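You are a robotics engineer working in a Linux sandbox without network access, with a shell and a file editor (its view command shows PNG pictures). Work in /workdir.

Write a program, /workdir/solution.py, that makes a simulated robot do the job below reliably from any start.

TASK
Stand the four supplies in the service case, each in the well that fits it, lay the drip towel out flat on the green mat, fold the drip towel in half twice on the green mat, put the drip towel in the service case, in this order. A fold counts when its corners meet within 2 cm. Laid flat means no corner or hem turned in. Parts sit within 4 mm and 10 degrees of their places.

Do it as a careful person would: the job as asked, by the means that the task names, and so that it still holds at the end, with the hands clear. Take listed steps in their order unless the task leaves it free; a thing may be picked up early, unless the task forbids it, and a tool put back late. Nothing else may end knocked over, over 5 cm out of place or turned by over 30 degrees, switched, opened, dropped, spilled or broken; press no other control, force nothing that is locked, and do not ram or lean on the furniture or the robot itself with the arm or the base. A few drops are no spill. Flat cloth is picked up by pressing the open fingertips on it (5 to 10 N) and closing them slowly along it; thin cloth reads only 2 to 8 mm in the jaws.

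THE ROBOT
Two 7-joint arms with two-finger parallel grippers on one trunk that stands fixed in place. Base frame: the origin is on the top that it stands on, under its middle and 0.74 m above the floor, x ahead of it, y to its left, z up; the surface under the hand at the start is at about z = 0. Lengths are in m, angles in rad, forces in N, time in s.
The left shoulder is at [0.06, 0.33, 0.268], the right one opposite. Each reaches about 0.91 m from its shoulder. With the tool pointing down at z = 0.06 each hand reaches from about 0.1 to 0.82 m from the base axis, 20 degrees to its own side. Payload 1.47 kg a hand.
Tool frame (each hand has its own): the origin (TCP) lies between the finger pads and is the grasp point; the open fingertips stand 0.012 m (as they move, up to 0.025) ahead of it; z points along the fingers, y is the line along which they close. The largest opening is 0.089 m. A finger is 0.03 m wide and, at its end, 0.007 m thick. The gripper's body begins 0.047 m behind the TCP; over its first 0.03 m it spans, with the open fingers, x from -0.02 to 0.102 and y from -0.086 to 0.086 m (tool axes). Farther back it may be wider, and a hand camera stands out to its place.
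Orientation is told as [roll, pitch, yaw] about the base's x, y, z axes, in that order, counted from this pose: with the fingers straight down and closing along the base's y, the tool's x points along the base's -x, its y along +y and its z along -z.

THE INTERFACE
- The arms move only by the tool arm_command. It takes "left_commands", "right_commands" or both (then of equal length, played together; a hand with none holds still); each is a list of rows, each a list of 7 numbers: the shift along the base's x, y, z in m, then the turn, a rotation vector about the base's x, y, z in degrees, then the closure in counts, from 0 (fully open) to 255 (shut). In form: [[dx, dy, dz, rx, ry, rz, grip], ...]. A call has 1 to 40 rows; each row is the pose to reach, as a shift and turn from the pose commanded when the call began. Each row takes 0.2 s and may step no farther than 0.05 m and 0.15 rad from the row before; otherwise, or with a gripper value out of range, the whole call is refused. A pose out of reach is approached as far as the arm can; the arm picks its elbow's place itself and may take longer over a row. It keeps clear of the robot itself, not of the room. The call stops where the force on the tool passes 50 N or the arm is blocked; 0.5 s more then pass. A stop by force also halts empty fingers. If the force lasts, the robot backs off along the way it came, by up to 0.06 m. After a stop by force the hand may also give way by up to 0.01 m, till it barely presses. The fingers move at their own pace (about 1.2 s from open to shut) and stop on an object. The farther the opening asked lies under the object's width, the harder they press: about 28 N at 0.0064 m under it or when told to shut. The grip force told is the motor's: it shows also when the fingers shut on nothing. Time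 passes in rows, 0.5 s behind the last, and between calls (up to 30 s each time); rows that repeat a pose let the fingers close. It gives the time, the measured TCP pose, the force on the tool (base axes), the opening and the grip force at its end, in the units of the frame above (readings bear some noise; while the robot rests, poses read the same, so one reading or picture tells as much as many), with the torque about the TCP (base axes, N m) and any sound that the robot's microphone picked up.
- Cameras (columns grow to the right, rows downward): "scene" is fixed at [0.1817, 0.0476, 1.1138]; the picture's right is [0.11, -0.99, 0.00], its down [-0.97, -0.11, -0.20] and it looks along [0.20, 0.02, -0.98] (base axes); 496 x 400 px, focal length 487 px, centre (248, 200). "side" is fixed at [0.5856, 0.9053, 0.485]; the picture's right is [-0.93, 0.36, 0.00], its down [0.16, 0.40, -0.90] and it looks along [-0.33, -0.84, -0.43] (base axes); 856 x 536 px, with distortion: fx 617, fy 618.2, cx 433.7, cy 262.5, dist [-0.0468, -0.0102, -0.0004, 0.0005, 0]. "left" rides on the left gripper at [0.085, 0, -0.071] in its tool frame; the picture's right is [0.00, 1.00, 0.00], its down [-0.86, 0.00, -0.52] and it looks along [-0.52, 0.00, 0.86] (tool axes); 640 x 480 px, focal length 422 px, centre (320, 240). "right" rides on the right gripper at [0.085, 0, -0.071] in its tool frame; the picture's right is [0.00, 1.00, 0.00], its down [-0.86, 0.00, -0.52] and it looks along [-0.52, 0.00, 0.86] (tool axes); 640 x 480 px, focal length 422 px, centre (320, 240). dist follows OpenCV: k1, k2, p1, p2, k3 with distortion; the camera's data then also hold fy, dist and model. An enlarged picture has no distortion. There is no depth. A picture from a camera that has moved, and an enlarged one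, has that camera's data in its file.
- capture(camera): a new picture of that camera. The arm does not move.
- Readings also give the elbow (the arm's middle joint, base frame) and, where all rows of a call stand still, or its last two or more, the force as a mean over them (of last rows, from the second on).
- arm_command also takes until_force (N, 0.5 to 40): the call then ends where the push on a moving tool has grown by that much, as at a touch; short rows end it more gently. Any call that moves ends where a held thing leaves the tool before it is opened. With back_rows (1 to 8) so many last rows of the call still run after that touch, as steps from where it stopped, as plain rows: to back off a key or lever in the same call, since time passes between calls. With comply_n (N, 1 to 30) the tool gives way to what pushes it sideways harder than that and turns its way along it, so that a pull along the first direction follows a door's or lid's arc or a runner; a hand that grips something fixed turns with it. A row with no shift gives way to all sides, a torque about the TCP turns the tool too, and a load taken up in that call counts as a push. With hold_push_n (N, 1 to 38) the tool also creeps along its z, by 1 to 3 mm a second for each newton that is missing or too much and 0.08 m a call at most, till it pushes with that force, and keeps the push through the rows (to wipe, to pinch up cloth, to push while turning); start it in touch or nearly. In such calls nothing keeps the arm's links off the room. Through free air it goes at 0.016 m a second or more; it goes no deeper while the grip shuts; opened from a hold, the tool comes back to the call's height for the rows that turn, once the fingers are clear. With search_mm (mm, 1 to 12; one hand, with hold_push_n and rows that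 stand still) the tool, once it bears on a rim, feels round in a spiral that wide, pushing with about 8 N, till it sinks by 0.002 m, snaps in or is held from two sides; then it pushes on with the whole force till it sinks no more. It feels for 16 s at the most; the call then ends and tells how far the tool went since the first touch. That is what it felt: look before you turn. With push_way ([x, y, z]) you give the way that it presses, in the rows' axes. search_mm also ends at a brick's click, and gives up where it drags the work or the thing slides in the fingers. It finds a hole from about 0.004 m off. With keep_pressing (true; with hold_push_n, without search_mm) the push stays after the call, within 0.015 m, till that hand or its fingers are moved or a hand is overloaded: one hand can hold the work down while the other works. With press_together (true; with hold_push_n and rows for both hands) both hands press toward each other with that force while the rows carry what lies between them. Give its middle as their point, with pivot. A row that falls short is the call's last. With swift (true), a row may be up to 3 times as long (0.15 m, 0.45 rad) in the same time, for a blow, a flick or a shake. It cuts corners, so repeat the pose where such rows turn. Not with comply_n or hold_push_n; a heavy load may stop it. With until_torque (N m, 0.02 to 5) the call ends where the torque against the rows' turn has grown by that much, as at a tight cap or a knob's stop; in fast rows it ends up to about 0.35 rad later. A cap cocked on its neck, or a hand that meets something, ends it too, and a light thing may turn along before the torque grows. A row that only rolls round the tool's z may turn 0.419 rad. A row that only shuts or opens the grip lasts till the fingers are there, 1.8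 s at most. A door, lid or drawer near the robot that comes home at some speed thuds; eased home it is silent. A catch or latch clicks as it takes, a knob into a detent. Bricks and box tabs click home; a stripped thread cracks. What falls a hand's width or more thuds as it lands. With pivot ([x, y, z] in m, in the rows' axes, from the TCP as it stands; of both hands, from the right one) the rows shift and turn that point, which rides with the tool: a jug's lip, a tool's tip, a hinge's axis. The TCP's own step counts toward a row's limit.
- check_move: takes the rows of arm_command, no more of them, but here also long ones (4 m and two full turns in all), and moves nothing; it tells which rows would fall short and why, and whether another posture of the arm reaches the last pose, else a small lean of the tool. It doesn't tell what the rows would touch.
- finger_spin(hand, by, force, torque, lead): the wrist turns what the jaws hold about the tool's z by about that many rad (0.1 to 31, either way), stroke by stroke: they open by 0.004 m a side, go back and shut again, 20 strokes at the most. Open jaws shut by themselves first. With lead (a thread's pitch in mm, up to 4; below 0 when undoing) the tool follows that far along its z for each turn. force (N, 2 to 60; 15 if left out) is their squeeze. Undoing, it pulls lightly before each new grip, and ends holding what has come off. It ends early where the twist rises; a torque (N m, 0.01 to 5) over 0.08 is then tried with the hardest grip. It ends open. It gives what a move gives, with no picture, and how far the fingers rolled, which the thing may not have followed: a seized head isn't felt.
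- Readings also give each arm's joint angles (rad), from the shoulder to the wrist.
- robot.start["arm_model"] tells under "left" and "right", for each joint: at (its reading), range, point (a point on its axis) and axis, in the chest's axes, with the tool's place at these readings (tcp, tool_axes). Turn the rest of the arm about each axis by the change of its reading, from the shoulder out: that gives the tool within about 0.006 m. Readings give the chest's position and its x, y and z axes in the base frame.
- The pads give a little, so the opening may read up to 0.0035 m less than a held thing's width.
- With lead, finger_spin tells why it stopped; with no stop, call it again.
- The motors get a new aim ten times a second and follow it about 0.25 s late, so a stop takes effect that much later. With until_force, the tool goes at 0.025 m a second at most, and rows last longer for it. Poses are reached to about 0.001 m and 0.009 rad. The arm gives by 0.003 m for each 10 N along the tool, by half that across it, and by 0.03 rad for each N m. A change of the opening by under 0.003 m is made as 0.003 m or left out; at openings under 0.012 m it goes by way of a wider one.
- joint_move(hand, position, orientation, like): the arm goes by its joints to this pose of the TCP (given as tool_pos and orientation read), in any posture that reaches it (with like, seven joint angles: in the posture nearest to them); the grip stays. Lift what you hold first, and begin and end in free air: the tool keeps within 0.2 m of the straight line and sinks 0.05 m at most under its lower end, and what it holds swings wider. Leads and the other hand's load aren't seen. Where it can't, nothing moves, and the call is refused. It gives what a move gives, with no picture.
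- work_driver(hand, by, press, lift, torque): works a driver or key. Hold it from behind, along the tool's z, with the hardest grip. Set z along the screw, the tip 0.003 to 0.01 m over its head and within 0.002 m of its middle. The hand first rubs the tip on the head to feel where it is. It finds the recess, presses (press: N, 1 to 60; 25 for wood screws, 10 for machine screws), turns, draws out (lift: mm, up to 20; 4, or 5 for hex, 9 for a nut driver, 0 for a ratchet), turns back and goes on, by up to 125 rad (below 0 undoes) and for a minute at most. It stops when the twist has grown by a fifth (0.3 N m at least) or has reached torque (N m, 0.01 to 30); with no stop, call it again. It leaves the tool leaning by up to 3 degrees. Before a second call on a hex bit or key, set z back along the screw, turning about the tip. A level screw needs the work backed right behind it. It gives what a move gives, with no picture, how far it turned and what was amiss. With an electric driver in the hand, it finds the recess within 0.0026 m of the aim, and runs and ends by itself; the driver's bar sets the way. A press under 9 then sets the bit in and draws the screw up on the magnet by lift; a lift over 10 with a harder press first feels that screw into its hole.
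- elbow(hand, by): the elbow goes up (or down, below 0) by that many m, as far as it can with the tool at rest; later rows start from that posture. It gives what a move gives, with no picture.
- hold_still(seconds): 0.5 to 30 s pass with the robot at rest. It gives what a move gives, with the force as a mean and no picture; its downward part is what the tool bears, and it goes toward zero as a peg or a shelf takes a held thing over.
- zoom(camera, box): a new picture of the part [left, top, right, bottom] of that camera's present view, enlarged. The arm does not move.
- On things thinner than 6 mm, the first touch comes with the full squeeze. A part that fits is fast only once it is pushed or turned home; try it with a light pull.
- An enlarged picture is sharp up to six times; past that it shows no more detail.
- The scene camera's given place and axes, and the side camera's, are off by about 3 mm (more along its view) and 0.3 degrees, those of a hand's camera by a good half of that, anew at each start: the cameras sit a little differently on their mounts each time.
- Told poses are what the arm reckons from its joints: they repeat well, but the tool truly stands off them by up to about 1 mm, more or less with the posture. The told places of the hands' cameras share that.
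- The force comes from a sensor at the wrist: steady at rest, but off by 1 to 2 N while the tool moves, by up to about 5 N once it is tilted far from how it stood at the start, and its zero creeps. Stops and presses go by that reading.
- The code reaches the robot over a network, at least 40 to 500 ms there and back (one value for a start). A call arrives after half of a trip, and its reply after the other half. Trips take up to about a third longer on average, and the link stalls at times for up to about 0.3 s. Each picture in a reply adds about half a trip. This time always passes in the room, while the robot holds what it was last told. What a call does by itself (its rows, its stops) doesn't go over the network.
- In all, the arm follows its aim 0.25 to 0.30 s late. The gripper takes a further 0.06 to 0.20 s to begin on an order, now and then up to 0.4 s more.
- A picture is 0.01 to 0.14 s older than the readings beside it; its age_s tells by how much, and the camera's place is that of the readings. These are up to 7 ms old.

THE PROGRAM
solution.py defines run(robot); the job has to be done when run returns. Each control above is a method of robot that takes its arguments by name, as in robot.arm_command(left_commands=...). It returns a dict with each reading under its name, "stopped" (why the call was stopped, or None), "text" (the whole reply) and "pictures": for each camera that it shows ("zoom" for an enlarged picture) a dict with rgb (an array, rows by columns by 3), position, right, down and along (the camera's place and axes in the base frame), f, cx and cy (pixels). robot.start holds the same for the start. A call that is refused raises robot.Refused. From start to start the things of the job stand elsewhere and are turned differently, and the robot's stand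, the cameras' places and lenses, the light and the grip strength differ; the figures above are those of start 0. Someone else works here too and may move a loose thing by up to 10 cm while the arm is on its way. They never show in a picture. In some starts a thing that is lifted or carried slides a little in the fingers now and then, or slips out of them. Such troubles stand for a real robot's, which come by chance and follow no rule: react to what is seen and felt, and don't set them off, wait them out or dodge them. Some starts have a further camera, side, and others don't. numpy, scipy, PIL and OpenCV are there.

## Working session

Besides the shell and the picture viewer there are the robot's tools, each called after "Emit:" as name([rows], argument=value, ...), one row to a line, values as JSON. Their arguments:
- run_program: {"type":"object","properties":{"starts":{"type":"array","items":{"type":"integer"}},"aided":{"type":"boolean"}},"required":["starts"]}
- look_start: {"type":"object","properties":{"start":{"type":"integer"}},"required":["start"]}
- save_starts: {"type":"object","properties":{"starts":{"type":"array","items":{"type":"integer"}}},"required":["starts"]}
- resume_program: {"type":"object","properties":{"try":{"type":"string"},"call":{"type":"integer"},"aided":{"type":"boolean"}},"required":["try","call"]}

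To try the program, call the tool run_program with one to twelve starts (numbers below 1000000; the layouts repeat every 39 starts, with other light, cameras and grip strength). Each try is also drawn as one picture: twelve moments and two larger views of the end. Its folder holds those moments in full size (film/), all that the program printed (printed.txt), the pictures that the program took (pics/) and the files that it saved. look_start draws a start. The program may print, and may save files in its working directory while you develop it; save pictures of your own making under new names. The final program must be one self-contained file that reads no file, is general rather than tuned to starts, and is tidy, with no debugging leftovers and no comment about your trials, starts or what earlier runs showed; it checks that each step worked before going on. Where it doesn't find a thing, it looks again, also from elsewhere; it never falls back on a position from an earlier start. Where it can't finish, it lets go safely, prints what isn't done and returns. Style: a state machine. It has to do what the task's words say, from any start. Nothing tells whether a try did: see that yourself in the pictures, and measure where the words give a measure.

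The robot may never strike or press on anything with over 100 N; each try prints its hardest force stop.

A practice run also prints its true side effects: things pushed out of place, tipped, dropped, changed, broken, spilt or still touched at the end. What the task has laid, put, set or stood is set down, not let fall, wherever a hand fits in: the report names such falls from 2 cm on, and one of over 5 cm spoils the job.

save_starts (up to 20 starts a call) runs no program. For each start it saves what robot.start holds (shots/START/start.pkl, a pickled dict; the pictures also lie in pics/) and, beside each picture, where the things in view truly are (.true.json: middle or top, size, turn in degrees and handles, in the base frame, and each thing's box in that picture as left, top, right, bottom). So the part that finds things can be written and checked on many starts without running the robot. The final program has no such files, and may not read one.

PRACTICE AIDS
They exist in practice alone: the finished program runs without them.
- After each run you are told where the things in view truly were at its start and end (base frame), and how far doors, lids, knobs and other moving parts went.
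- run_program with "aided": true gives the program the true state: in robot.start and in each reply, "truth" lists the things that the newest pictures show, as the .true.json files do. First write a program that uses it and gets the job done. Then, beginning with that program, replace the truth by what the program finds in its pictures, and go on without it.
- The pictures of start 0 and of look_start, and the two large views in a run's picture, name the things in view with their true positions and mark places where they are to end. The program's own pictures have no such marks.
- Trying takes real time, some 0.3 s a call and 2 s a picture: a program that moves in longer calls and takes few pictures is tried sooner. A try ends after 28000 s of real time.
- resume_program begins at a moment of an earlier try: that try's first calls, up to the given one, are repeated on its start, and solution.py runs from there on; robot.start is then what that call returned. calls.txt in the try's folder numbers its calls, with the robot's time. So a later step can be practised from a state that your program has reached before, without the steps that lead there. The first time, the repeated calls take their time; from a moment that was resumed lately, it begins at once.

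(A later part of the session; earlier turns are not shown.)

```bash
cd /workdir; cat src/d_vision.py
```

```text
# ---------------------------------------------------------------- seeing

MAP_CELL = 0.0015
MAP_CORNER = vec(0.0, -0.8)
MAP_SHAPE = (540, 1000)


class View:
    """One picture with its camera."""

    def __init__(self, picture):
        self.rgb = np.ascontiguousarray(picture["rgb"])
        self.clear = np.ones(self.rgb.shape[:2], np.float32)
        self.eye = np.array(picture["position"], float)
        self.axes = np.array([picture[name] for name in ("right", "down", "along")], float)
        self.focal = float(picture["f"])
        self.centre = vec(picture["cx"], picture["cy"]) - 0.5

    def remounted(self, mount):
        """The same picture with the camera shifted and turned in its own axes."""
        view = copy.copy(self)
        view.eye, view.axes = self.eye + mount[:3] @ self.axes, turn(mount[3:]) @ self.axes
        return view

    def project(self, points):
        local = (np.asarray(points) - self.eye) @ self.axes.T
        return self.centre + self.focal * local[..., :2] / np.maximum(local[..., 2:], 1e-3)

    def on_plane(self, pixels, z):
        flat = (np.asarray(pixels, float) - self.centre) / self.focal
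        rays = flat @ self.axes[:2] + self.axes[2]
        return (self.eye + rays * (z - self.eye[2]) / rays[..., 2:])[..., :2]

    def sample(self, image, points):
        pixels = self.project(points).astype(np.float32)
        return cv2.remap(image, pixels[..., 0], pixels[..., 1], cv2.INTER_LINEAR)

    def sees(self, points):
        return self.sample(self.clear, points) > 0.99

    def mask_fingers(self, pose, opening):
        for side in (-1, 1):
            block = [(x, side * (opening / 2 + y), z) for x in (-0.02, 0.018)
                     for y, z in ((-0.003, 0.024), (0.012, 0.024), (-0.003, -0.05), (0.04, -0.05))]
            pixels = self.project(pose.p + np.array(block) @ pose.R.T)
            cv2.fillConvexPoly(self.clear, cv2.convexHull(pixels.astype(np.int32)), 0)


def blur(image, sigma):
    return cv2.GaussianBlur(image, (0, 0), sigma)


def hue_mask(rgb, hues, saturation, value):
    hsv = cv2.cvtColor(blur(rgb, 0.8), cv2.COLOR_RGB2HSV)
    return cv2.inRange(hsv, (hues[0], saturation, value), (hues[1], 255, 255)).astype(np.float32) / 255


def yellow(rgb):
    return hue_mask(rgb, (17, 36), 95, 50)


def green(rgb):
    return hue_mask(rgb, (50, 100), 45, 35)


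def map_points(z):
    i, j = np.indices(MAP_SHAPE)
    return np.dstack([MAP_CORNER[0] + i * MAP_CELL, MAP_CORNER[1] + j * MAP_CELL, np.full(MAP_SHAPE, z)])


def from_map(contour):
    return MAP_CORNER + contour.reshape(-1, 2)[:, ::-1] * MAP_CELL


def disc(radius):
    size = 2 * int(round(radius / MAP_CELL)) + 1
    return cv2.getStructuringElement(cv2.MORPH_ELLIPSE, (size, size))


def largest_blob(mask):
    count, labels, stats, _ = cv2.connectedComponentsWithStats(mask.astype(np.uint8))
    if count < 2:
        return np.zeros(mask.shape, np.uint8)
    return (labels == 1 + np.argmax(stats[1:, cv2.CC_STAT_AREA])).astype(np.uint8)


def colour_map(views, colour, z):
    """Cells that every view which sees them shows in the colour, and the cells seen."""
    points = map_points(z)
    seen, other = np.zeros(MAP_SHAPE, bool), np.zeros(MAP_SHAPE, bool)
    for view in views:
        visible = view.sees(points)
        seen |= visible
        other |= visible & (view.sample(colour(view.rgb), points) < 0.5)
    return seen & ~other, seen


class Square(NamedTuple):
    """A rectangle on the table: `angle` is that of its first side."""
    centre: np.ndarray
    angle: float
    size: np.ndarray

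    @classmethod
    def around(cls, points):
        centre, size, degrees = cv2.minAreaRect(np.float32(points * 1000))
        angle = wrap(np.radians(degrees), np.pi / 2)
        if abs(wrap(angle - np.radians(degrees), np.pi)) > 1:
            size = size[::-1]
        return cls(np.array(centre) / 1000, angle, np.array(size) / 1000)

    def place(self, ahead, left):
        return self.centre + ahead * along(self.angle) + left * perp(along(self.angle))

    def local(self, points):
        return (points - self.centre) @ np.array([along(self.angle), perp(along(self.angle))]).T

    def corners(self):
        a, b = self.size / 2
        return np.array([self.place(*c) for c in ((a, b), (-a, b), (-a, -b), (a, -b))])

    def beyond(self, points):
        """How far the points lie outside; below zero inside."""
        return (np.abs(self.local(points)) - self.size / 2).max(-1)

    def wall_balls(self, height):
        """Balls that stand for walls of this height round the rectangle."""
        inner = Square(self.centre, self.angle, self.size - 0.02).corners()
        spots = [a + s * (b - a) for a, b in zip(inner, np.roll(inner, 1, 0))
                 for s in np.linspace(0, 1, int(norm(b - a) / 0.02), endpoint=False)]
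        return np.array([[*spot, height - 0.015, 0.015] for spot in spots])


def find_box(patch, size):
    """The rectangle of this size that the patch fills best and overflows least, with its score."""
    shrink, best = 2, (-1.0, None)
    small = cv2.resize(patch.astype(np.float32), None, fx=1 / shrink, fy=1 / shrink,
                       interpolation=cv2.INTER_AREA)
    offsets = np.moveaxis(np.mgrid[-36:37, -36:37], 0, -1) * shrink * MAP_CELL
    for angle in np.radians(np.arange(-90, 90, 10)):
        beyond = (np.abs(Square(vec(0, 0), angle, size).local(offsets)) - size / 2).max(-1)
        inside, ring = beyond < -0.002, (beyond > 0.005) & (beyond < 0.02)
        scores = cv2.filter2D(small, -1, np.float32(inside / inside.sum() - ring / ring.sum()),
                              borderType=cv2.BORDER_CONSTANT)
        cell = np.unravel_index(np.argmax(scores), scores.shape)
        if scores[cell] > best[0]:
            best = scores[cell], Square(MAP_CORNER + (shrink * np.array(cell) + 0.5) * MAP_CELL, angle, size)
    return best


def find_mat(views):
    patch = cv2.morphologyEx(np.uint8(colour_map(views, green, 0.0)[0]), cv2.MORPH_CLOSE, disc(0.004))
    patch = largest_blob(cv2.morphologyEx(patch, cv2.MORPH_OPEN, disc(0.006)))
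    if patch.sum() * MAP_CELL ** 2 < 0.03:
        raise Setback("the mat is not in view")
    return Square.around(from_map(cv2.findNonZero(patch)))


def mat_edge_pixels(view, mat):
    """Pixels at which the green of the mat gives way to the bare table."""
    corners, steps, pixels = mat.corners(), np.linspace(-0.012, 0.012, 49), []
    for a, b in zip(corners, np.roll(corners, 1, 0)):
        stations = a + np.linspace(0.05, 0.95, 40)[:, None] * (b - a)
        outward = unit((a + b) / 2 - mat.centre)
        points = np.dstack([stations[:, None] + steps[:, None] * outward, np.zeros((40, 49))])
        red = view.sample(np.float32(view.rgb[..., 0]), points)
        inside, outside = np.median(red[:, :10], axis=1), np.median(red[:, -10:], axis=1)
        good = view.sees(points).all(1) & (outside > inside + 25)
        good &= view.sample(green(view.rgb), points[:, :10]).mean(1) > 0.7
        good &= view.sample(1 - hue_mask(view.rgb, (0, 180), 70, 0), points[:, -10:]).min(1) > 0.9
        for line, profile, low, high in zip(points[good], red[good], inside[good], outside[good]):
            k = np.argmax(profile > (low + high) / 2)
            share = ((low + high) / 2 - profile[k - 1]) / (profile[k] - profile[k - 1] + 1e-6)
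            pixels.append(view.project(line[k - 1] + share * (line[k] - line[k - 1])))
    return np.reshape(pixels, (-1, 2))


def calibrate(looks, mat):
    """The hand cameras' mounting errors and the mat, from each hand's looks at its edges."""
    edges = [(k, view, mat_edge_pixels(view, mat)) for k, hand in enumerate(HANDS) for view in looks[hand]]

    def misfit(x):
        square, mounts = Square(x[:2], x[2], x[3:5]), x[5:].reshape(2, 6)
        gaps = [square.beyond(view.remounted(mounts[k]).on_plane(pixels, 0.0)) / 0.002 for k, view, pixels in edges]
        return np.concatenate(gaps + [x[5:] / 0.003])

    x = least_squares(misfit, np.r_[mat.centre, mat.angle, mat.size, np.zeros(12)], loss="soft_l1", x_scale=0.001).x
    dbg('calib', x, [len(e[2]) for e in edges], np.std(misfit(x)[:-12]) * 2)
    return dict(zip(HANDS, x[5:].reshape(2, 6))), Square(x[:2], x[2], x[3:5])


class Relief:
    """Heights of the towel, from matching the grain of its weave in two views."""
    CELL = 0.001
    LEVELS = np.r_[-0.002:0.016:0.001, 0.016:0.06:0.0015]
    UNKNOWN = 0.02

    def __init__(self, views, mat, rim):
        both = np.vstack([mat.corners(), rim])
        self.origin = both.min(0) - 0.03
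        x, y = np.float32(np.mgrid[[slice(a, b, self.CELL) for a, b in zip(self.origin, both.max(0) + 0.03)]])
        ground = np.dstack([x, y, 0 * x])
        grains = [self.grain(view, ground, yellow) for view in views]
        shift = self.register(*(blur(self.grain(view, ground, green), 1) for view in views))
        grains[1] = cv2.warpAffine(grains[1], shift, x.shape[::-1], flags=cv2.INTER_LINEAR | cv2.WARP_INVERSE_MAP)
        (top, left), (bottom, right) = np.int32((np.array([rim.min(0) - 0.02, rim.max(0) + 0.02]) - self.origin) / self.CELL)
        x, y = x[top:bottom, left:right], y[top:bottom, left:right]
        scores = np.array([self.match(*(self.lifted(view, grain, x, y, z) for view, grain in zip(views, grains)))
                           for z in self.LEVELS])
        levels = self.LEVELS[:, None, None]
        weights = np.exp(25 * (scores - scores.max(0))) * (np.abs(levels - self.LEVELS[scores.argmax(0)]) < 0.0031)
        self.heights = np.where(scores.max(0) > 0.27, (weights * levels).sum(0) / weights.sum(0), self.UNKNOWN)
        self.corner = vec(x[1, 1], y[1, 1])

    @staticmethod
    def grain(view, ground, colour):
        """The fine pattern of what has this colour, as if it lay on the table."""
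        mask = cv2.erode(np.float32((view.sample(colour(view.rgb), ground) > 0.5) & view.sees(ground)), np.ones((5, 5)))
        light = np.log(view.sample(np.float32(view.rgb), ground)[..., :2].sum(2) + 10) * mask
        fine, coarse = (blur(light, sigma) / (blur(mask, sigma) + 1e-4) for sigma in (0.9, 3.5))
        detail = (fine - coarse) * mask
        return np.tanh(detail / (2.25 * np.median(np.abs(detail[mask > 0])) + 1e-6)) if mask.any() else detail

    @staticmethod
    def register(first, second):
        """The small affine shift that lays two pictures of the mat's grid on each other."""
        scores = cv2.matchTemplate(second, first[8:-8, 8:-8], cv2.TM_CCORR)
        row, column = np.array(np.unravel_index(scores.argmax(), scores.shape)) - 8
        shift = np.float32([[1, 0, column], [0, 1, row]])
        try:
            return cv2.findTransformECC(first, second, shift.copy(), cv2.MOTION_AFFINE, (3, 20, 1e-3), None, 3)[1]
        except cv2.error:
            return shift

    def lifted(self, view, grain, x, y, z):
        spread = z / (view.eye[2] - z)
        rows, columns = ((c + (c - eye) * spread - origin) / self.CELL for c, eye, origin in zip((x, y), view.eye, self.origin))
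        return cv2.remap(grain, np.float32(columns), np.float32(rows), cv2.INTER_LINEAR)

    @staticmethod
    def match(a, b):
        ab, aa, bb = (blur(cv2.resize(product, None, fx=1 / 3, fy=1 / 3, interpolation=cv2.INTER_AREA), 2)
                      for product in (a * b, a * a, b * b))
        return ab / (np.sqrt(aa * bb) + 0.03)

    def __call__(self, points):
        cells = np.moveaxis((points - self.corner) / (3 * self.CELL), -1, 0)
        return ndimage.map_coordinates(self.heights, cells, order=1, cval=self.UNKNOWN)


class Corner(NamedTuple):
    """A point of an outline, with the straight hems that leave it forward and backward."""
    index: int
    point: np.ndarray
    angle: float
    ways: tuple
    lengths: tuple

    def inward(self):
        return unit(self.ways[0] + self.ways[1])

    def skew(self):
        return abs(self.angle - np.pi / 2)


class Outline:
    """The towel's rim seen from above, anticlockwise, with a point every SPACING."""
    SPACING = 0.002

    def __init__(self, blob):
        contours = cv2.findContours(blob, cv2.RETR_EXTERNAL, cv2.CHAIN_APPROX_NONE)[0]
        rim = ndimage.gaussian_filter1d(from_map(max(contours, key=len)), 1.2, axis=0, mode="wrap")
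        if cv2.contourArea(np.float32(rim), oriented=True) < 0:
            rim = rim[::-1]
        rim = np.vstack([rim, rim[:1]])
        run = np.r_[0, np.cumsum(np.linalg.norm(np.diff(rim, axis=0), axis=1))]
        steps = np.arange(0, run[-1], self.SPACING)
        self.points = np.column_stack([np.interp(steps, run, rim[:, k]) for k in (0, 1)])
        self.area = float(cv2.contourArea(np.float32(self.points)))
        self.centre = MAP_CORNER + np.array(ndimage.center_of_mass(blob)) * MAP_CELL
        self.box = Square.around(self.points)
        self.corners = self.find_corners()

    def stretch(self, index, sense, start, end):
        """The points from `start` to `end` along the rim from a point, forward or backward."""
        steps = np.arange(round(start / self.SPACING), round(end / self.SPACING) + 1)
        return self.points[(index + sense * steps) % len(self.points)]

    def hem(self, index, sense, bends):
        """Direction of the rim as it leaves a point, and how far it runs on without a bend."""
        near = self.stretch(index, sense, 0.008, 0.04)
        way = np.linalg.svd(near - near.mean(0))[2][0]
        ahead = bends[(index + sense * np.arange(12, 170)) % len(bends)]
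        sharp = np.flatnonzero(np.abs(ahead) > np.radians(28))
        length = self.SPACING * (12 + (sharp[0] if len(sharp) else len(ahead))) + 0.008
        return way * np.sign(way @ (near[-1] - near[0])), length

    def bends(self, span):
        steps = round(span / self.SPACING)
        before = self.points - np.roll(self.points, steps, 0)
        after = np.roll(self.points, -steps, 0) - self.points
        return wrap(np.arctan2(after[:, 1], after[:, 0]) - np.arctan2(before[:, 1], before[:, 0]))

    def find_corners(self):
        wide, tight = self.bends(0.026), self.bends(0.016)
        peaks = (wide == ndimage.maximum_filter1d(wide, 19, mode="wrap")) & (wide > np.radians(45))
        corners = []
        for index in np.flatnonzero(peaks):
            ways, lengths = zip(*(self.hem(index, sense, tight) for sense in (1, -1)))
            angle = np.arccos(np.clip(ways[0] @ ways[1], -1, 1))
            corners.append(Corner(index, self.points[index], angle, ways, lengths))
        return corners

    def between(self, first, second):
        """The rim from one corner forward to the other."""
        return self.stretch(first.index, 1, 0, (second.index - first.index) % len(self.points) * self.SPACING)
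```

```bash
cd /workdir; cat src/e_towel.py
```

```text
# ---------------------------------------------------------------- the towel's shape

TOWEL = 0.31                      # side of the towel
SCRAP_TRAY = vec(0.095, 0.103)    # a tray of the towel's colour
CORNER_BERTH = 0.058              # pinches keep this far from the corners, which would stay creased
NARROWEST_HOLD = 0.112            # least distance between the two hands


class Pinch(NamedTuple):
    """Where to take the cloth, the line along which the fingers close, and their opening."""
    point: np.ndarray
    way: np.ndarray
    opening: float
    splay: float = 0.0            # extra lean of the wrist away from the other hand

    def yaws(self):
        return [heading(self.way) + sense * np.pi / 2 for sense in (1, -1)]


class Hem(NamedTuple):
    """A straight stretch of the outline that leaves a corner, forward (1) or backward (-1)."""
    outline: Outline
    corner: Corner
    sense: int

    def length(self):
        return self.corner.lengths[self.sense < 0]

    def reach(self):
        return min(self.length() - 0.022, TOWEL - CORNER_BERTH)

    def points(self):
        return self.outline.stretch(self.corner.index, self.sense, 0.01, max(self.reach(), 0.02))

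    def way(self):
        return unit(self.points()[-1] - self.points()[0])

    def inward(self):
        return self.sense * perp(self.way())

    def bow(self):
        return np.abs((self.points() - self.points()[0]) @ self.inward()).max()

    def whole(self):
        """Whether it ends in another square corner, a towel's side away."""
        end = self.corner.point + TOWEL * self.way()
        return any(norm(c.point - end) < 0.03 and c.skew() < 0.4 for c in self.outline.corners)

    def pinch(self, distance):
        points = self.outline.stretch(self.corner.index, self.sense, distance - 0.016, distance + 0.016)
        inward = self.sense * perp(unit(points[-1] - points[0]))
        return Pinch(points.mean(0) + 0.013 * inward, inward, 0.044)


def long_hems(outline):
    """Hems that leave a square corner and have room for both hands, the likeliest first."""
    hems = [Hem(outline, corner, sense) for corner in outline.corners if corner.skew() < 0.35 for sense in (1, -1)]
    hems = [hem for hem in hems if hem.reach() > CORNER_BERTH + NARROWEST_HOLD and hem.bow() < 0.016]
    return sorted(hems, key=lambda hem: hem.corner.skew() * 0.15 - hem.reach() - 0.1 * hem.whole()
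                  - 0.3 * min(hem.corner.lengths + (0.15,)))


def tip_pinches(outline):
    """Pinches behind the points that stick out, the likeliest true corners first."""
    def promise(corner):
        square = corner.skew() < 0.35
        return norm(corner.point - outline.centre) + square * (0.02 + 0.3 * min(corner.lengths + (0.1,)))
    return [Pinch(corner.point + 0.05 * corner.inward(), corner.inward(), 0.04)
            for corner in sorted(outline.corners, key=promise, reverse=True)]


def trailing_pinches(outline, hold):
    """Pinches on the bare hems beside the corners that trail far behind the hold, the best first."""
    hems = [Hem(outline, corner, sense) for corner in outline.corners for sense in (1, -1)
            if corner.skew() < 0.45 and norm(corner.point - hold) > 0.29]
    hems = sorted((hem for hem in hems if hem.reach() > 0.045), key=Hem.reach, reverse=True)
    return [hem.pinch(min(hem.reach(), 0.17)) for hem in hems
            if (hem.corner.point - hold) @ hem.way() < 0]


def middle_pinch(outline, across, sense, inset, opening):
    """A pinch midway along one of the two sides that run along `across`."""
    outward = sense * perp(across)
    a, b = ((outline.points - outline.box.centre) @ np.array([across, outward]).T).T
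    band = (b < b.max() - 0.025) & (b > b.max() - 0.06)
    middle = (np.median(a[band & (a > 0)]) + np.median(a[band & (a < 0)])) / 2
    side = np.median(b[(b > 0) & (np.abs(a - middle) < 0.025)])
    return Pinch(outline.box.centre + middle * across + (side - inset) * outward, across, opening)


# ---------------------------------------------------------------- handling the towel

PINCH_FORCE = 7.0
HOVER = 0.13
TOUCH = 0.031                     # tool height at which half-open fingertips are just off the table
LIFTED = 0.075
LAID = 0.033                      # tool height at which held cloth is let go
PAST_EDGE = 0.27                  # this far ahead of the mat's middle, cloth hangs clear of the table


class Stage(NamedTuple):
    """A waypoint of held cloth: the hold's middle, the share of its swing done, the wrists' lean."""
    middle: np.ndarray
    height: float
    share: float = 1.0
    lean: np.ndarray = vec(0, 0)


def hoist(middle, target, top, lean=vec(0, 0)):
    """Stages that lift the cloth and swing it round on the way to hang over `target`."""
    return [Stage(middle, 0.19, 0.0)] + [
        Stage(middle + share * (target - middle), min(top, 0.19 + 0.45 * share), share, share * lean)
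        for share in np.linspace(0.2, 1, 5)]


def draw_down(start, end, depth, floor=0.0):
    """Stages that draw cloth hanging `depth` deep from over `start` down to `end`."""
    return [Stage(start + 0.65 * (end - start), floor + 0.04 + 0.2 * depth),
            Stage(end, floor + 0.05), Stage(end, floor + LAID)]


def handiest(options, enough=7.0):
    """Of options that each begin with a plan, the first that is cheap enough, or else the cheapest."""
    tried = []
    for option in options:
        tried.append(option)
        if option[0].cost < enough:
            break
    return min(tried, key=lambda option: option[0].cost)


class TowelWork:
    """Looks at the towel and handles it."""

    def __init__(self, body):
        self.body = body
        self.mat = None
        self.scrap_tray = None

    def watch(self, centre, hands=HANDS):
        """The hands step aside and look at the table round `centre`."""
        body, survey = self.body, Survey()
        for hand in sorted(hands, key=lambda h: -SIDE[h] * (body.pose(h).p[1] - centre[1])):
            side = SIDE[hand]
            eyes = [vec(0.4, centre[1] + side * out, 0.5) for out in (0.18, 0.28, 0.38, 0.48, 0.1)]
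            body.go_to(hand, [camera_pose(eye, at(centre, 0) + vec(0, side * 0.03, 0), vec(0, -side))
                              for eye in eyes])
        if min(body.opening(hand) for hand in hands) < 0.085:
            body.grip(hands, 0)
        for hand in hands:
            view = body.picture(hand)
            survey.add(view, view.clear_part(body.pose(hand), body.opening(hand)))
        return survey

    def step_aside(self, hand):
        side = SIDE[hand]
        self.body.go_to(hand, [tool(vec(0.42, side * 0.52, 0.36), side * yaw, vec(-0.3, side * 0.3))
                               for yaw in (1.6, 2.4)])

    def find_mat(self, survey):
        patch = cv2.morphologyEx(survey.colour_map(green, 0.0)[0].astype(np.uint8), cv2.MORPH_CLOSE, disc(0.004))
        patch = largest_blob(cv2.morphologyEx(patch, cv2.MORPH_OPEN, disc(0.006)))
        if patch.sum() * MAP_CELL ** 2 < 0.03:
            raise Setback("the mat is not in view")
        self.mat = Square.around(from_map(cv2.findNonZero(patch)))

    def outline(self, survey):
        patch, seen = survey.colour_map(yellow, 0.003)
        cells = map_points(0)[..., :2]
        patch &= self.mat.local(cells)[..., 0] < self.mat.size[0] / 2 + 0.035
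        patch = ndimage.binary_fill_holes(patch)
        score, tray = find_box(patch, SCRAP_TRAY)
        if score > 0.68 and self.mat.beyond(tray.centre) > 0.03:
            self.scrap_tray = tray
            self.body.obstacles["scrap tray"] = tray.wall_balls(0.025)
        if self.scrap_tray:
            patch &= self.scrap_tray.beyond(cells) > 0.01
        patch = patch.astype(np.uint8)
        core = largest_blob(cv2.morphologyEx(patch, cv2.MORPH_OPEN, disc(0.01)))
        if core.sum() * MAP_CELL ** 2 < 0.012:
            raise Setback("the towel is not in view")
        blob = largest_blob(patch & cv2.dilate(core, disc(0.022)))
        dbg('survey', survey)
        return Outline(blob), seen[cv2.dilate(blob, disc(0.005)) > 0].all()

    def find_towel(self, centre):
        for _ in range(3):
            outline, whole = self.outline(self.watch(centre))
            if whole:
                break
            centre = outline.centre
        return outline

    def carry_paths(self, pinches, stages, swing, held=()):
        """For each hand, the ways to come down on its pinch, carry it through the stages, and leave."""
        middle = np.mean([pinch.point for pinch in pinches.values()], axis=0)
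        choices = {hand: [] for hand in pinches}
        for hand, pinch in pinches.items():
            span, elbow_room = norm(pinch.point - middle), self.body.arms[hand].elbow_room
            splay = pinch.splay + (np.clip(6 * (0.1 - span), 0, 0.26) if span else 0.0)
            yaws = pinch.yaws()[:1] if hand in held else pinch.yaws()
            for ease, yaw in itertools.product((0.0,) if splay > 0.1 else (0.5, 1.0), yaws):
                lean = splay * unit(pinch.point - middle) + ease * elbow_room(pinch.point)
                most = 0.28 + pinch.splay
                lean = np.clip(lean @ perp(pinch.way), -most, most) * perp(pinch.way)
                path = [tool(at(pinch.point, z), yaw, lean) for z in (HOVER, TOUCH + 0.015 * norm(lean), LIFTED)]
                if hand in held:
                    path = [self.body.pose(hand)] * 3
                for stage in stages:
                    out = along(heading(pinch.point - middle) + stage.share * swing)
                    point = stage.middle + span * out
                    path.append(tool(at(point, stage.height), yaw + stage.share * swing,
                                     stage.lean + splay * out + ease * elbow_room(point)))
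                choices[hand].append(path + [path[-1].at_height(HOVER)])
        return choices

    def plan_lay(self, pinches, swing, depth, end):
        """Plans to hang the towel past the table's edge and draw it in, till the hold is at `end`.

        Its hem thus slides up over the edge, and no corner lands on its tip and tucks under.
        """
        ahead, middle = along(self.mat.angle), (pinches[0].point + pinches[1].point) / 2
        far, top, lean = self.mat.place(PAST_EDGE, end[1]), depth + 0.045, -0.59 * ahead
        stages = hoist(middle, far, top, lean) + [Stage(far, top - 0.075, 1, lean)]
        stages += draw_down(far, self.mat.place(*end), depth)
        leftward = perp(along(self.mat.angle - swing))
        pinches = dict(zip(HANDS, sorted(pinches, key=lambda pinch: -pinch.point @ leftward)))
        return self.body.plan(self.carry_paths(pinches, stages, swing)), pinches

    def pinch_up(self, plan, pinches):
        """Presses the fingertips on the cloth, closes them, and lifts it a little."""
        body, grip = self.body, closure(max(pinch.opening for pinch in pinches.values()))
        body.grips.update(dict.fromkeys(pinches, grip))
        body.move(plan.leg(1, 2, pinches), 0.025)
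        body.grip(pinches, *[grip] * 4, SHUT, SHUT, hold_push_n=PINCH_FORCE)
        body.haul(plan.leg(2, 3, pinches), 0.025)
        dbg('pinched', list(pinches))
        self.check_hold(pinches)

    def check_hold(self, hands):
        if min(self.body.opening(hand) for hand in hands) < 0.0007:
            raise Setback("the towel is not in the fingers")

    def bring(self, plan):
        """Takes the pinched cloth through the air and draws it down."""
        self.body.haul(plan.leg(2, -5))
        dbg('hung', list(plan.paths))
        self.body.haul(plan.leg(-5, -1), 0.03)

    def let_go(self, plan):
        dbg('letgo', list(plan.paths))
        self.body.grip(plan.paths, closure(0.03))
        self.body.run(plan.leg(-1, None), 0.025)

    def opening_stages(self, middle):
        near = self.mat.place(max(-0.13, 0.245 - self.mat.centre[0]), -0.05)
        return hoist(middle, near, 0.31) + draw_down(near, self.mat.place(0.2, -0.05), 0.25)

    def draw_out(self, outline, skip):
        """Lifts the towel by a tip and draws it across the mat, so that a corner trails behind."""
        self.step_aside("left")
        start, end = self.mat.place(0.02, 0.06), self.mat.place(0.06, -0.37)
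        shoulder, half_hold = self.body.arms["right"].shoulder[:2], 0.135 * perp(along(self.mat.angle))
        sequel = [at(stage.middle - half_hold, stage.height) for stage in self.opening_stages(end + half_hold)]
        pinches = tip_pinches(outline)
        for pinch in pinches[skip % len(pinches):] + pinches:
            swing, paths = wrap(heading(start - end) - heading(pinch.way)), []
            for twist, lean in itertools.product((swing, swing - np.sign(swing) * np.pi), (0.4, 0.8)):
                stages = hoist(pinch.point, start, 0.43, lean * unit(shoulder - start))
                stages += draw_down(start, end, 0.3, 0.005)
                paths += self.carry_paths({"right": pinch}, stages, twist)["right"]
            plan = self.body.plan({"right": [path + [Pose(p, path[-1].R) for p in sequel] for path in paths]})
            if plan is not NO_PLAN:
                plan = plan._replace(paths=plan.leg(0, -len(sequel)))
                break
        dbg('act draw', [pinch])
        self.body.enter(plan)
        self.pinch_up(plan, {"right": pinch})
        self.bring(plan)
        self.check_hold(["right"])

    def open_out(self):
        """With the tip still in the right hand, takes a trailing hem too and lays the towel out wide."""
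        body = self.body
        hold = body.pose("right")
        held = Pinch(hold.p[:2], -hold.R[:2, 1], 0.0)
        outline, _ = self.outline(self.watch(self.mat.place(0, -0.08), ["left"]))
        for pinch in trailing_pinches(outline, held.point):
            stages = self.opening_stages((pinch.point + held.point) / 2)
            swing = wrap(self.mat.angle + np.pi / 2 - heading(pinch.point - held.point))
            paths = self.carry_paths({"left": pinch, "right": held}, stages, swing, ["right"])
            paths["right"].append([Pose(pose.p, hold.R) for pose in paths["right"][0]])
            plan = body.plan(paths, held=["right"])
            if plan is not NO_PLAN:
                dbg('act open', [pinch])
                body.enter(plan)
                self.pinch_up(plan, {"left": pinch})
                self.bring(plan)
                return self.let_go(plan)
        dbg('act none', [])
        raise Setback("no hem trails behind the towel")

    def spread(self, hems):
        """Hangs the towel by the first handy hem and lays it on the mat, the same face up."""
        for hem in hems:
            swing = wrap(self.mat.angle - heading(hem.inward()))
            pinches = hem.pinch(CORNER_BERTH), hem.pinch(hem.reach())
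            left = hem.sense * (TOWEL - CORNER_BERTH - hem.reach()) / 2 - 0.02
            if abs(swing) < np.radians(125):
                plan, pinches = self.plan_lay(pinches, swing, TOWEL, (0.035 - TOWEL / 2, left))
                dbg('spread plan', plan.cost, swing)
                if plan is not NO_PLAN:
                    dbg('act spread', pinches.values())
                    self.body.enter(plan)
                    self.pinch_up(plan, pinches)
                    self.bring(plan)
                    self.let_go(plan)
                    return True
        return False

    def fold_once(self, outline):
        """Lifts the flat towel by its middle line and lays it doubled, the fold toward the robot."""
        across = along(outline.box.angle)
        pinches = [middle_pinch(outline, across, sense, 0.022, 0.034) for sense in (1, -1)]
        plan, pinches = handiest(self.plan_lay(pinches, self.mat.angle - outline.box.angle, TOWEL / 2, (-0.06, left))
                                 for left in (-0.02, 0.01, -0.045))
        dbg('act fold', pinches.values())
        self.body.enter(plan)
        self.pinch_up(plan, pinches)
        self.bring(plan)
        self.let_go(plan)

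    def fold_again(self, outline):
        """Lifts the doubled towel by its middle line and lays it down in four layers.

        The hand on the first fold raises a ridge in both layers; the other hand closes on that ridge.
        """
        body, across = self.body, perp(along(outline.box.angle))
        near, far = middle_pinch(outline, across, 1, 0.02, 0.034), middle_pinch(outline, across, -1, 0.02, 0.05)
        swing = self.mat.angle - outline.box.angle
        plan, pinches = handiest(
            self.plan_lay([near, far._replace(splay=splay)], swing + sense * np.pi / 2, TOWEL / 2, (-0.02, left))
            for left in (0.0, 0.06, -0.06) for splay in (0.17, 0.0) for sense in (1, -1))
        dbg('act fold2', pinches.values())
        first, second = sorted(HANDS, key=lambda hand: pinches[hand].point[0])
        body.enter(plan)
        self.pinch_up(plan, {first: pinches[first]})
        body.grips[second] = closure(pinches[second].opening)
        body.run(plan.leg(1, 2, [second]), 0.025)
        dbg('ridge', [second])
        body.grip([second], SHUT)
        dbg('pinched', [second])
        self.check_hold(HANDS)
        self.bring(plan)
        self.let_go(plan)

    def stow(self, outline, tray):
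        """Takes the folded towel by its last fold and draws it in over a wall of the compartment."""
        body, inward = self.body, along(outline.box.angle)
        pinch = Pinch(middle_pinch(outline, perp(inward), 1, 0.032, 0.0).point, inward, 0.046)
        paths = []
        for way in (along(tray.angle), -along(tray.angle)):
            outside = tray.centre - 0.135 * way
            stages = hoist(pinch.point, outside, 0.21) + [Stage(outside, 0.17)]
            stages += draw_down(outside, tray.centre + 0.058 * way, TOWEL / 2, 0.005)
            paths += self.carry_paths({"left": pinch}, stages, wrap(heading(-way) - heading(inward)))["left"]
        aside = at(-inward * pinch.opening / 2, 0)
        self.step_aside("right")
        body.obstacles.pop("case", None)
        plan = body.plan({"left": [[pose.shifted(aside) for pose in path[:2]] + path[2:] for path in paths]})
        dbg('act stow', [pinch])
        body.enter(plan)
        body.grips["left"] = closure(pinch.opening)
        body.move(plan.leg(1, 2), 0.025)
        # The hand follows the closing fingers, so the one on the cloth pins all layers in place.
        openings = [pinch.opening] * 4 + list(np.linspace(pinch.opening, 0.014, 7)) + [0.0] * 3
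        rows = [body.pose("left").shifted(at(inward * (pinch.opening - opening) / 2, 0)) for opening in openings]
        body.command({"left": rows[:1] + rows}, [closure(opening) for opening in openings], hold_push_n=PINCH_FORCE)
        body.haul(plan.leg(2, 3), 0.025)
        dbg('pinched', ['left'])
        self.check_hold(["left"])
        self.bring(plan)
        self.let_go(plan)
```

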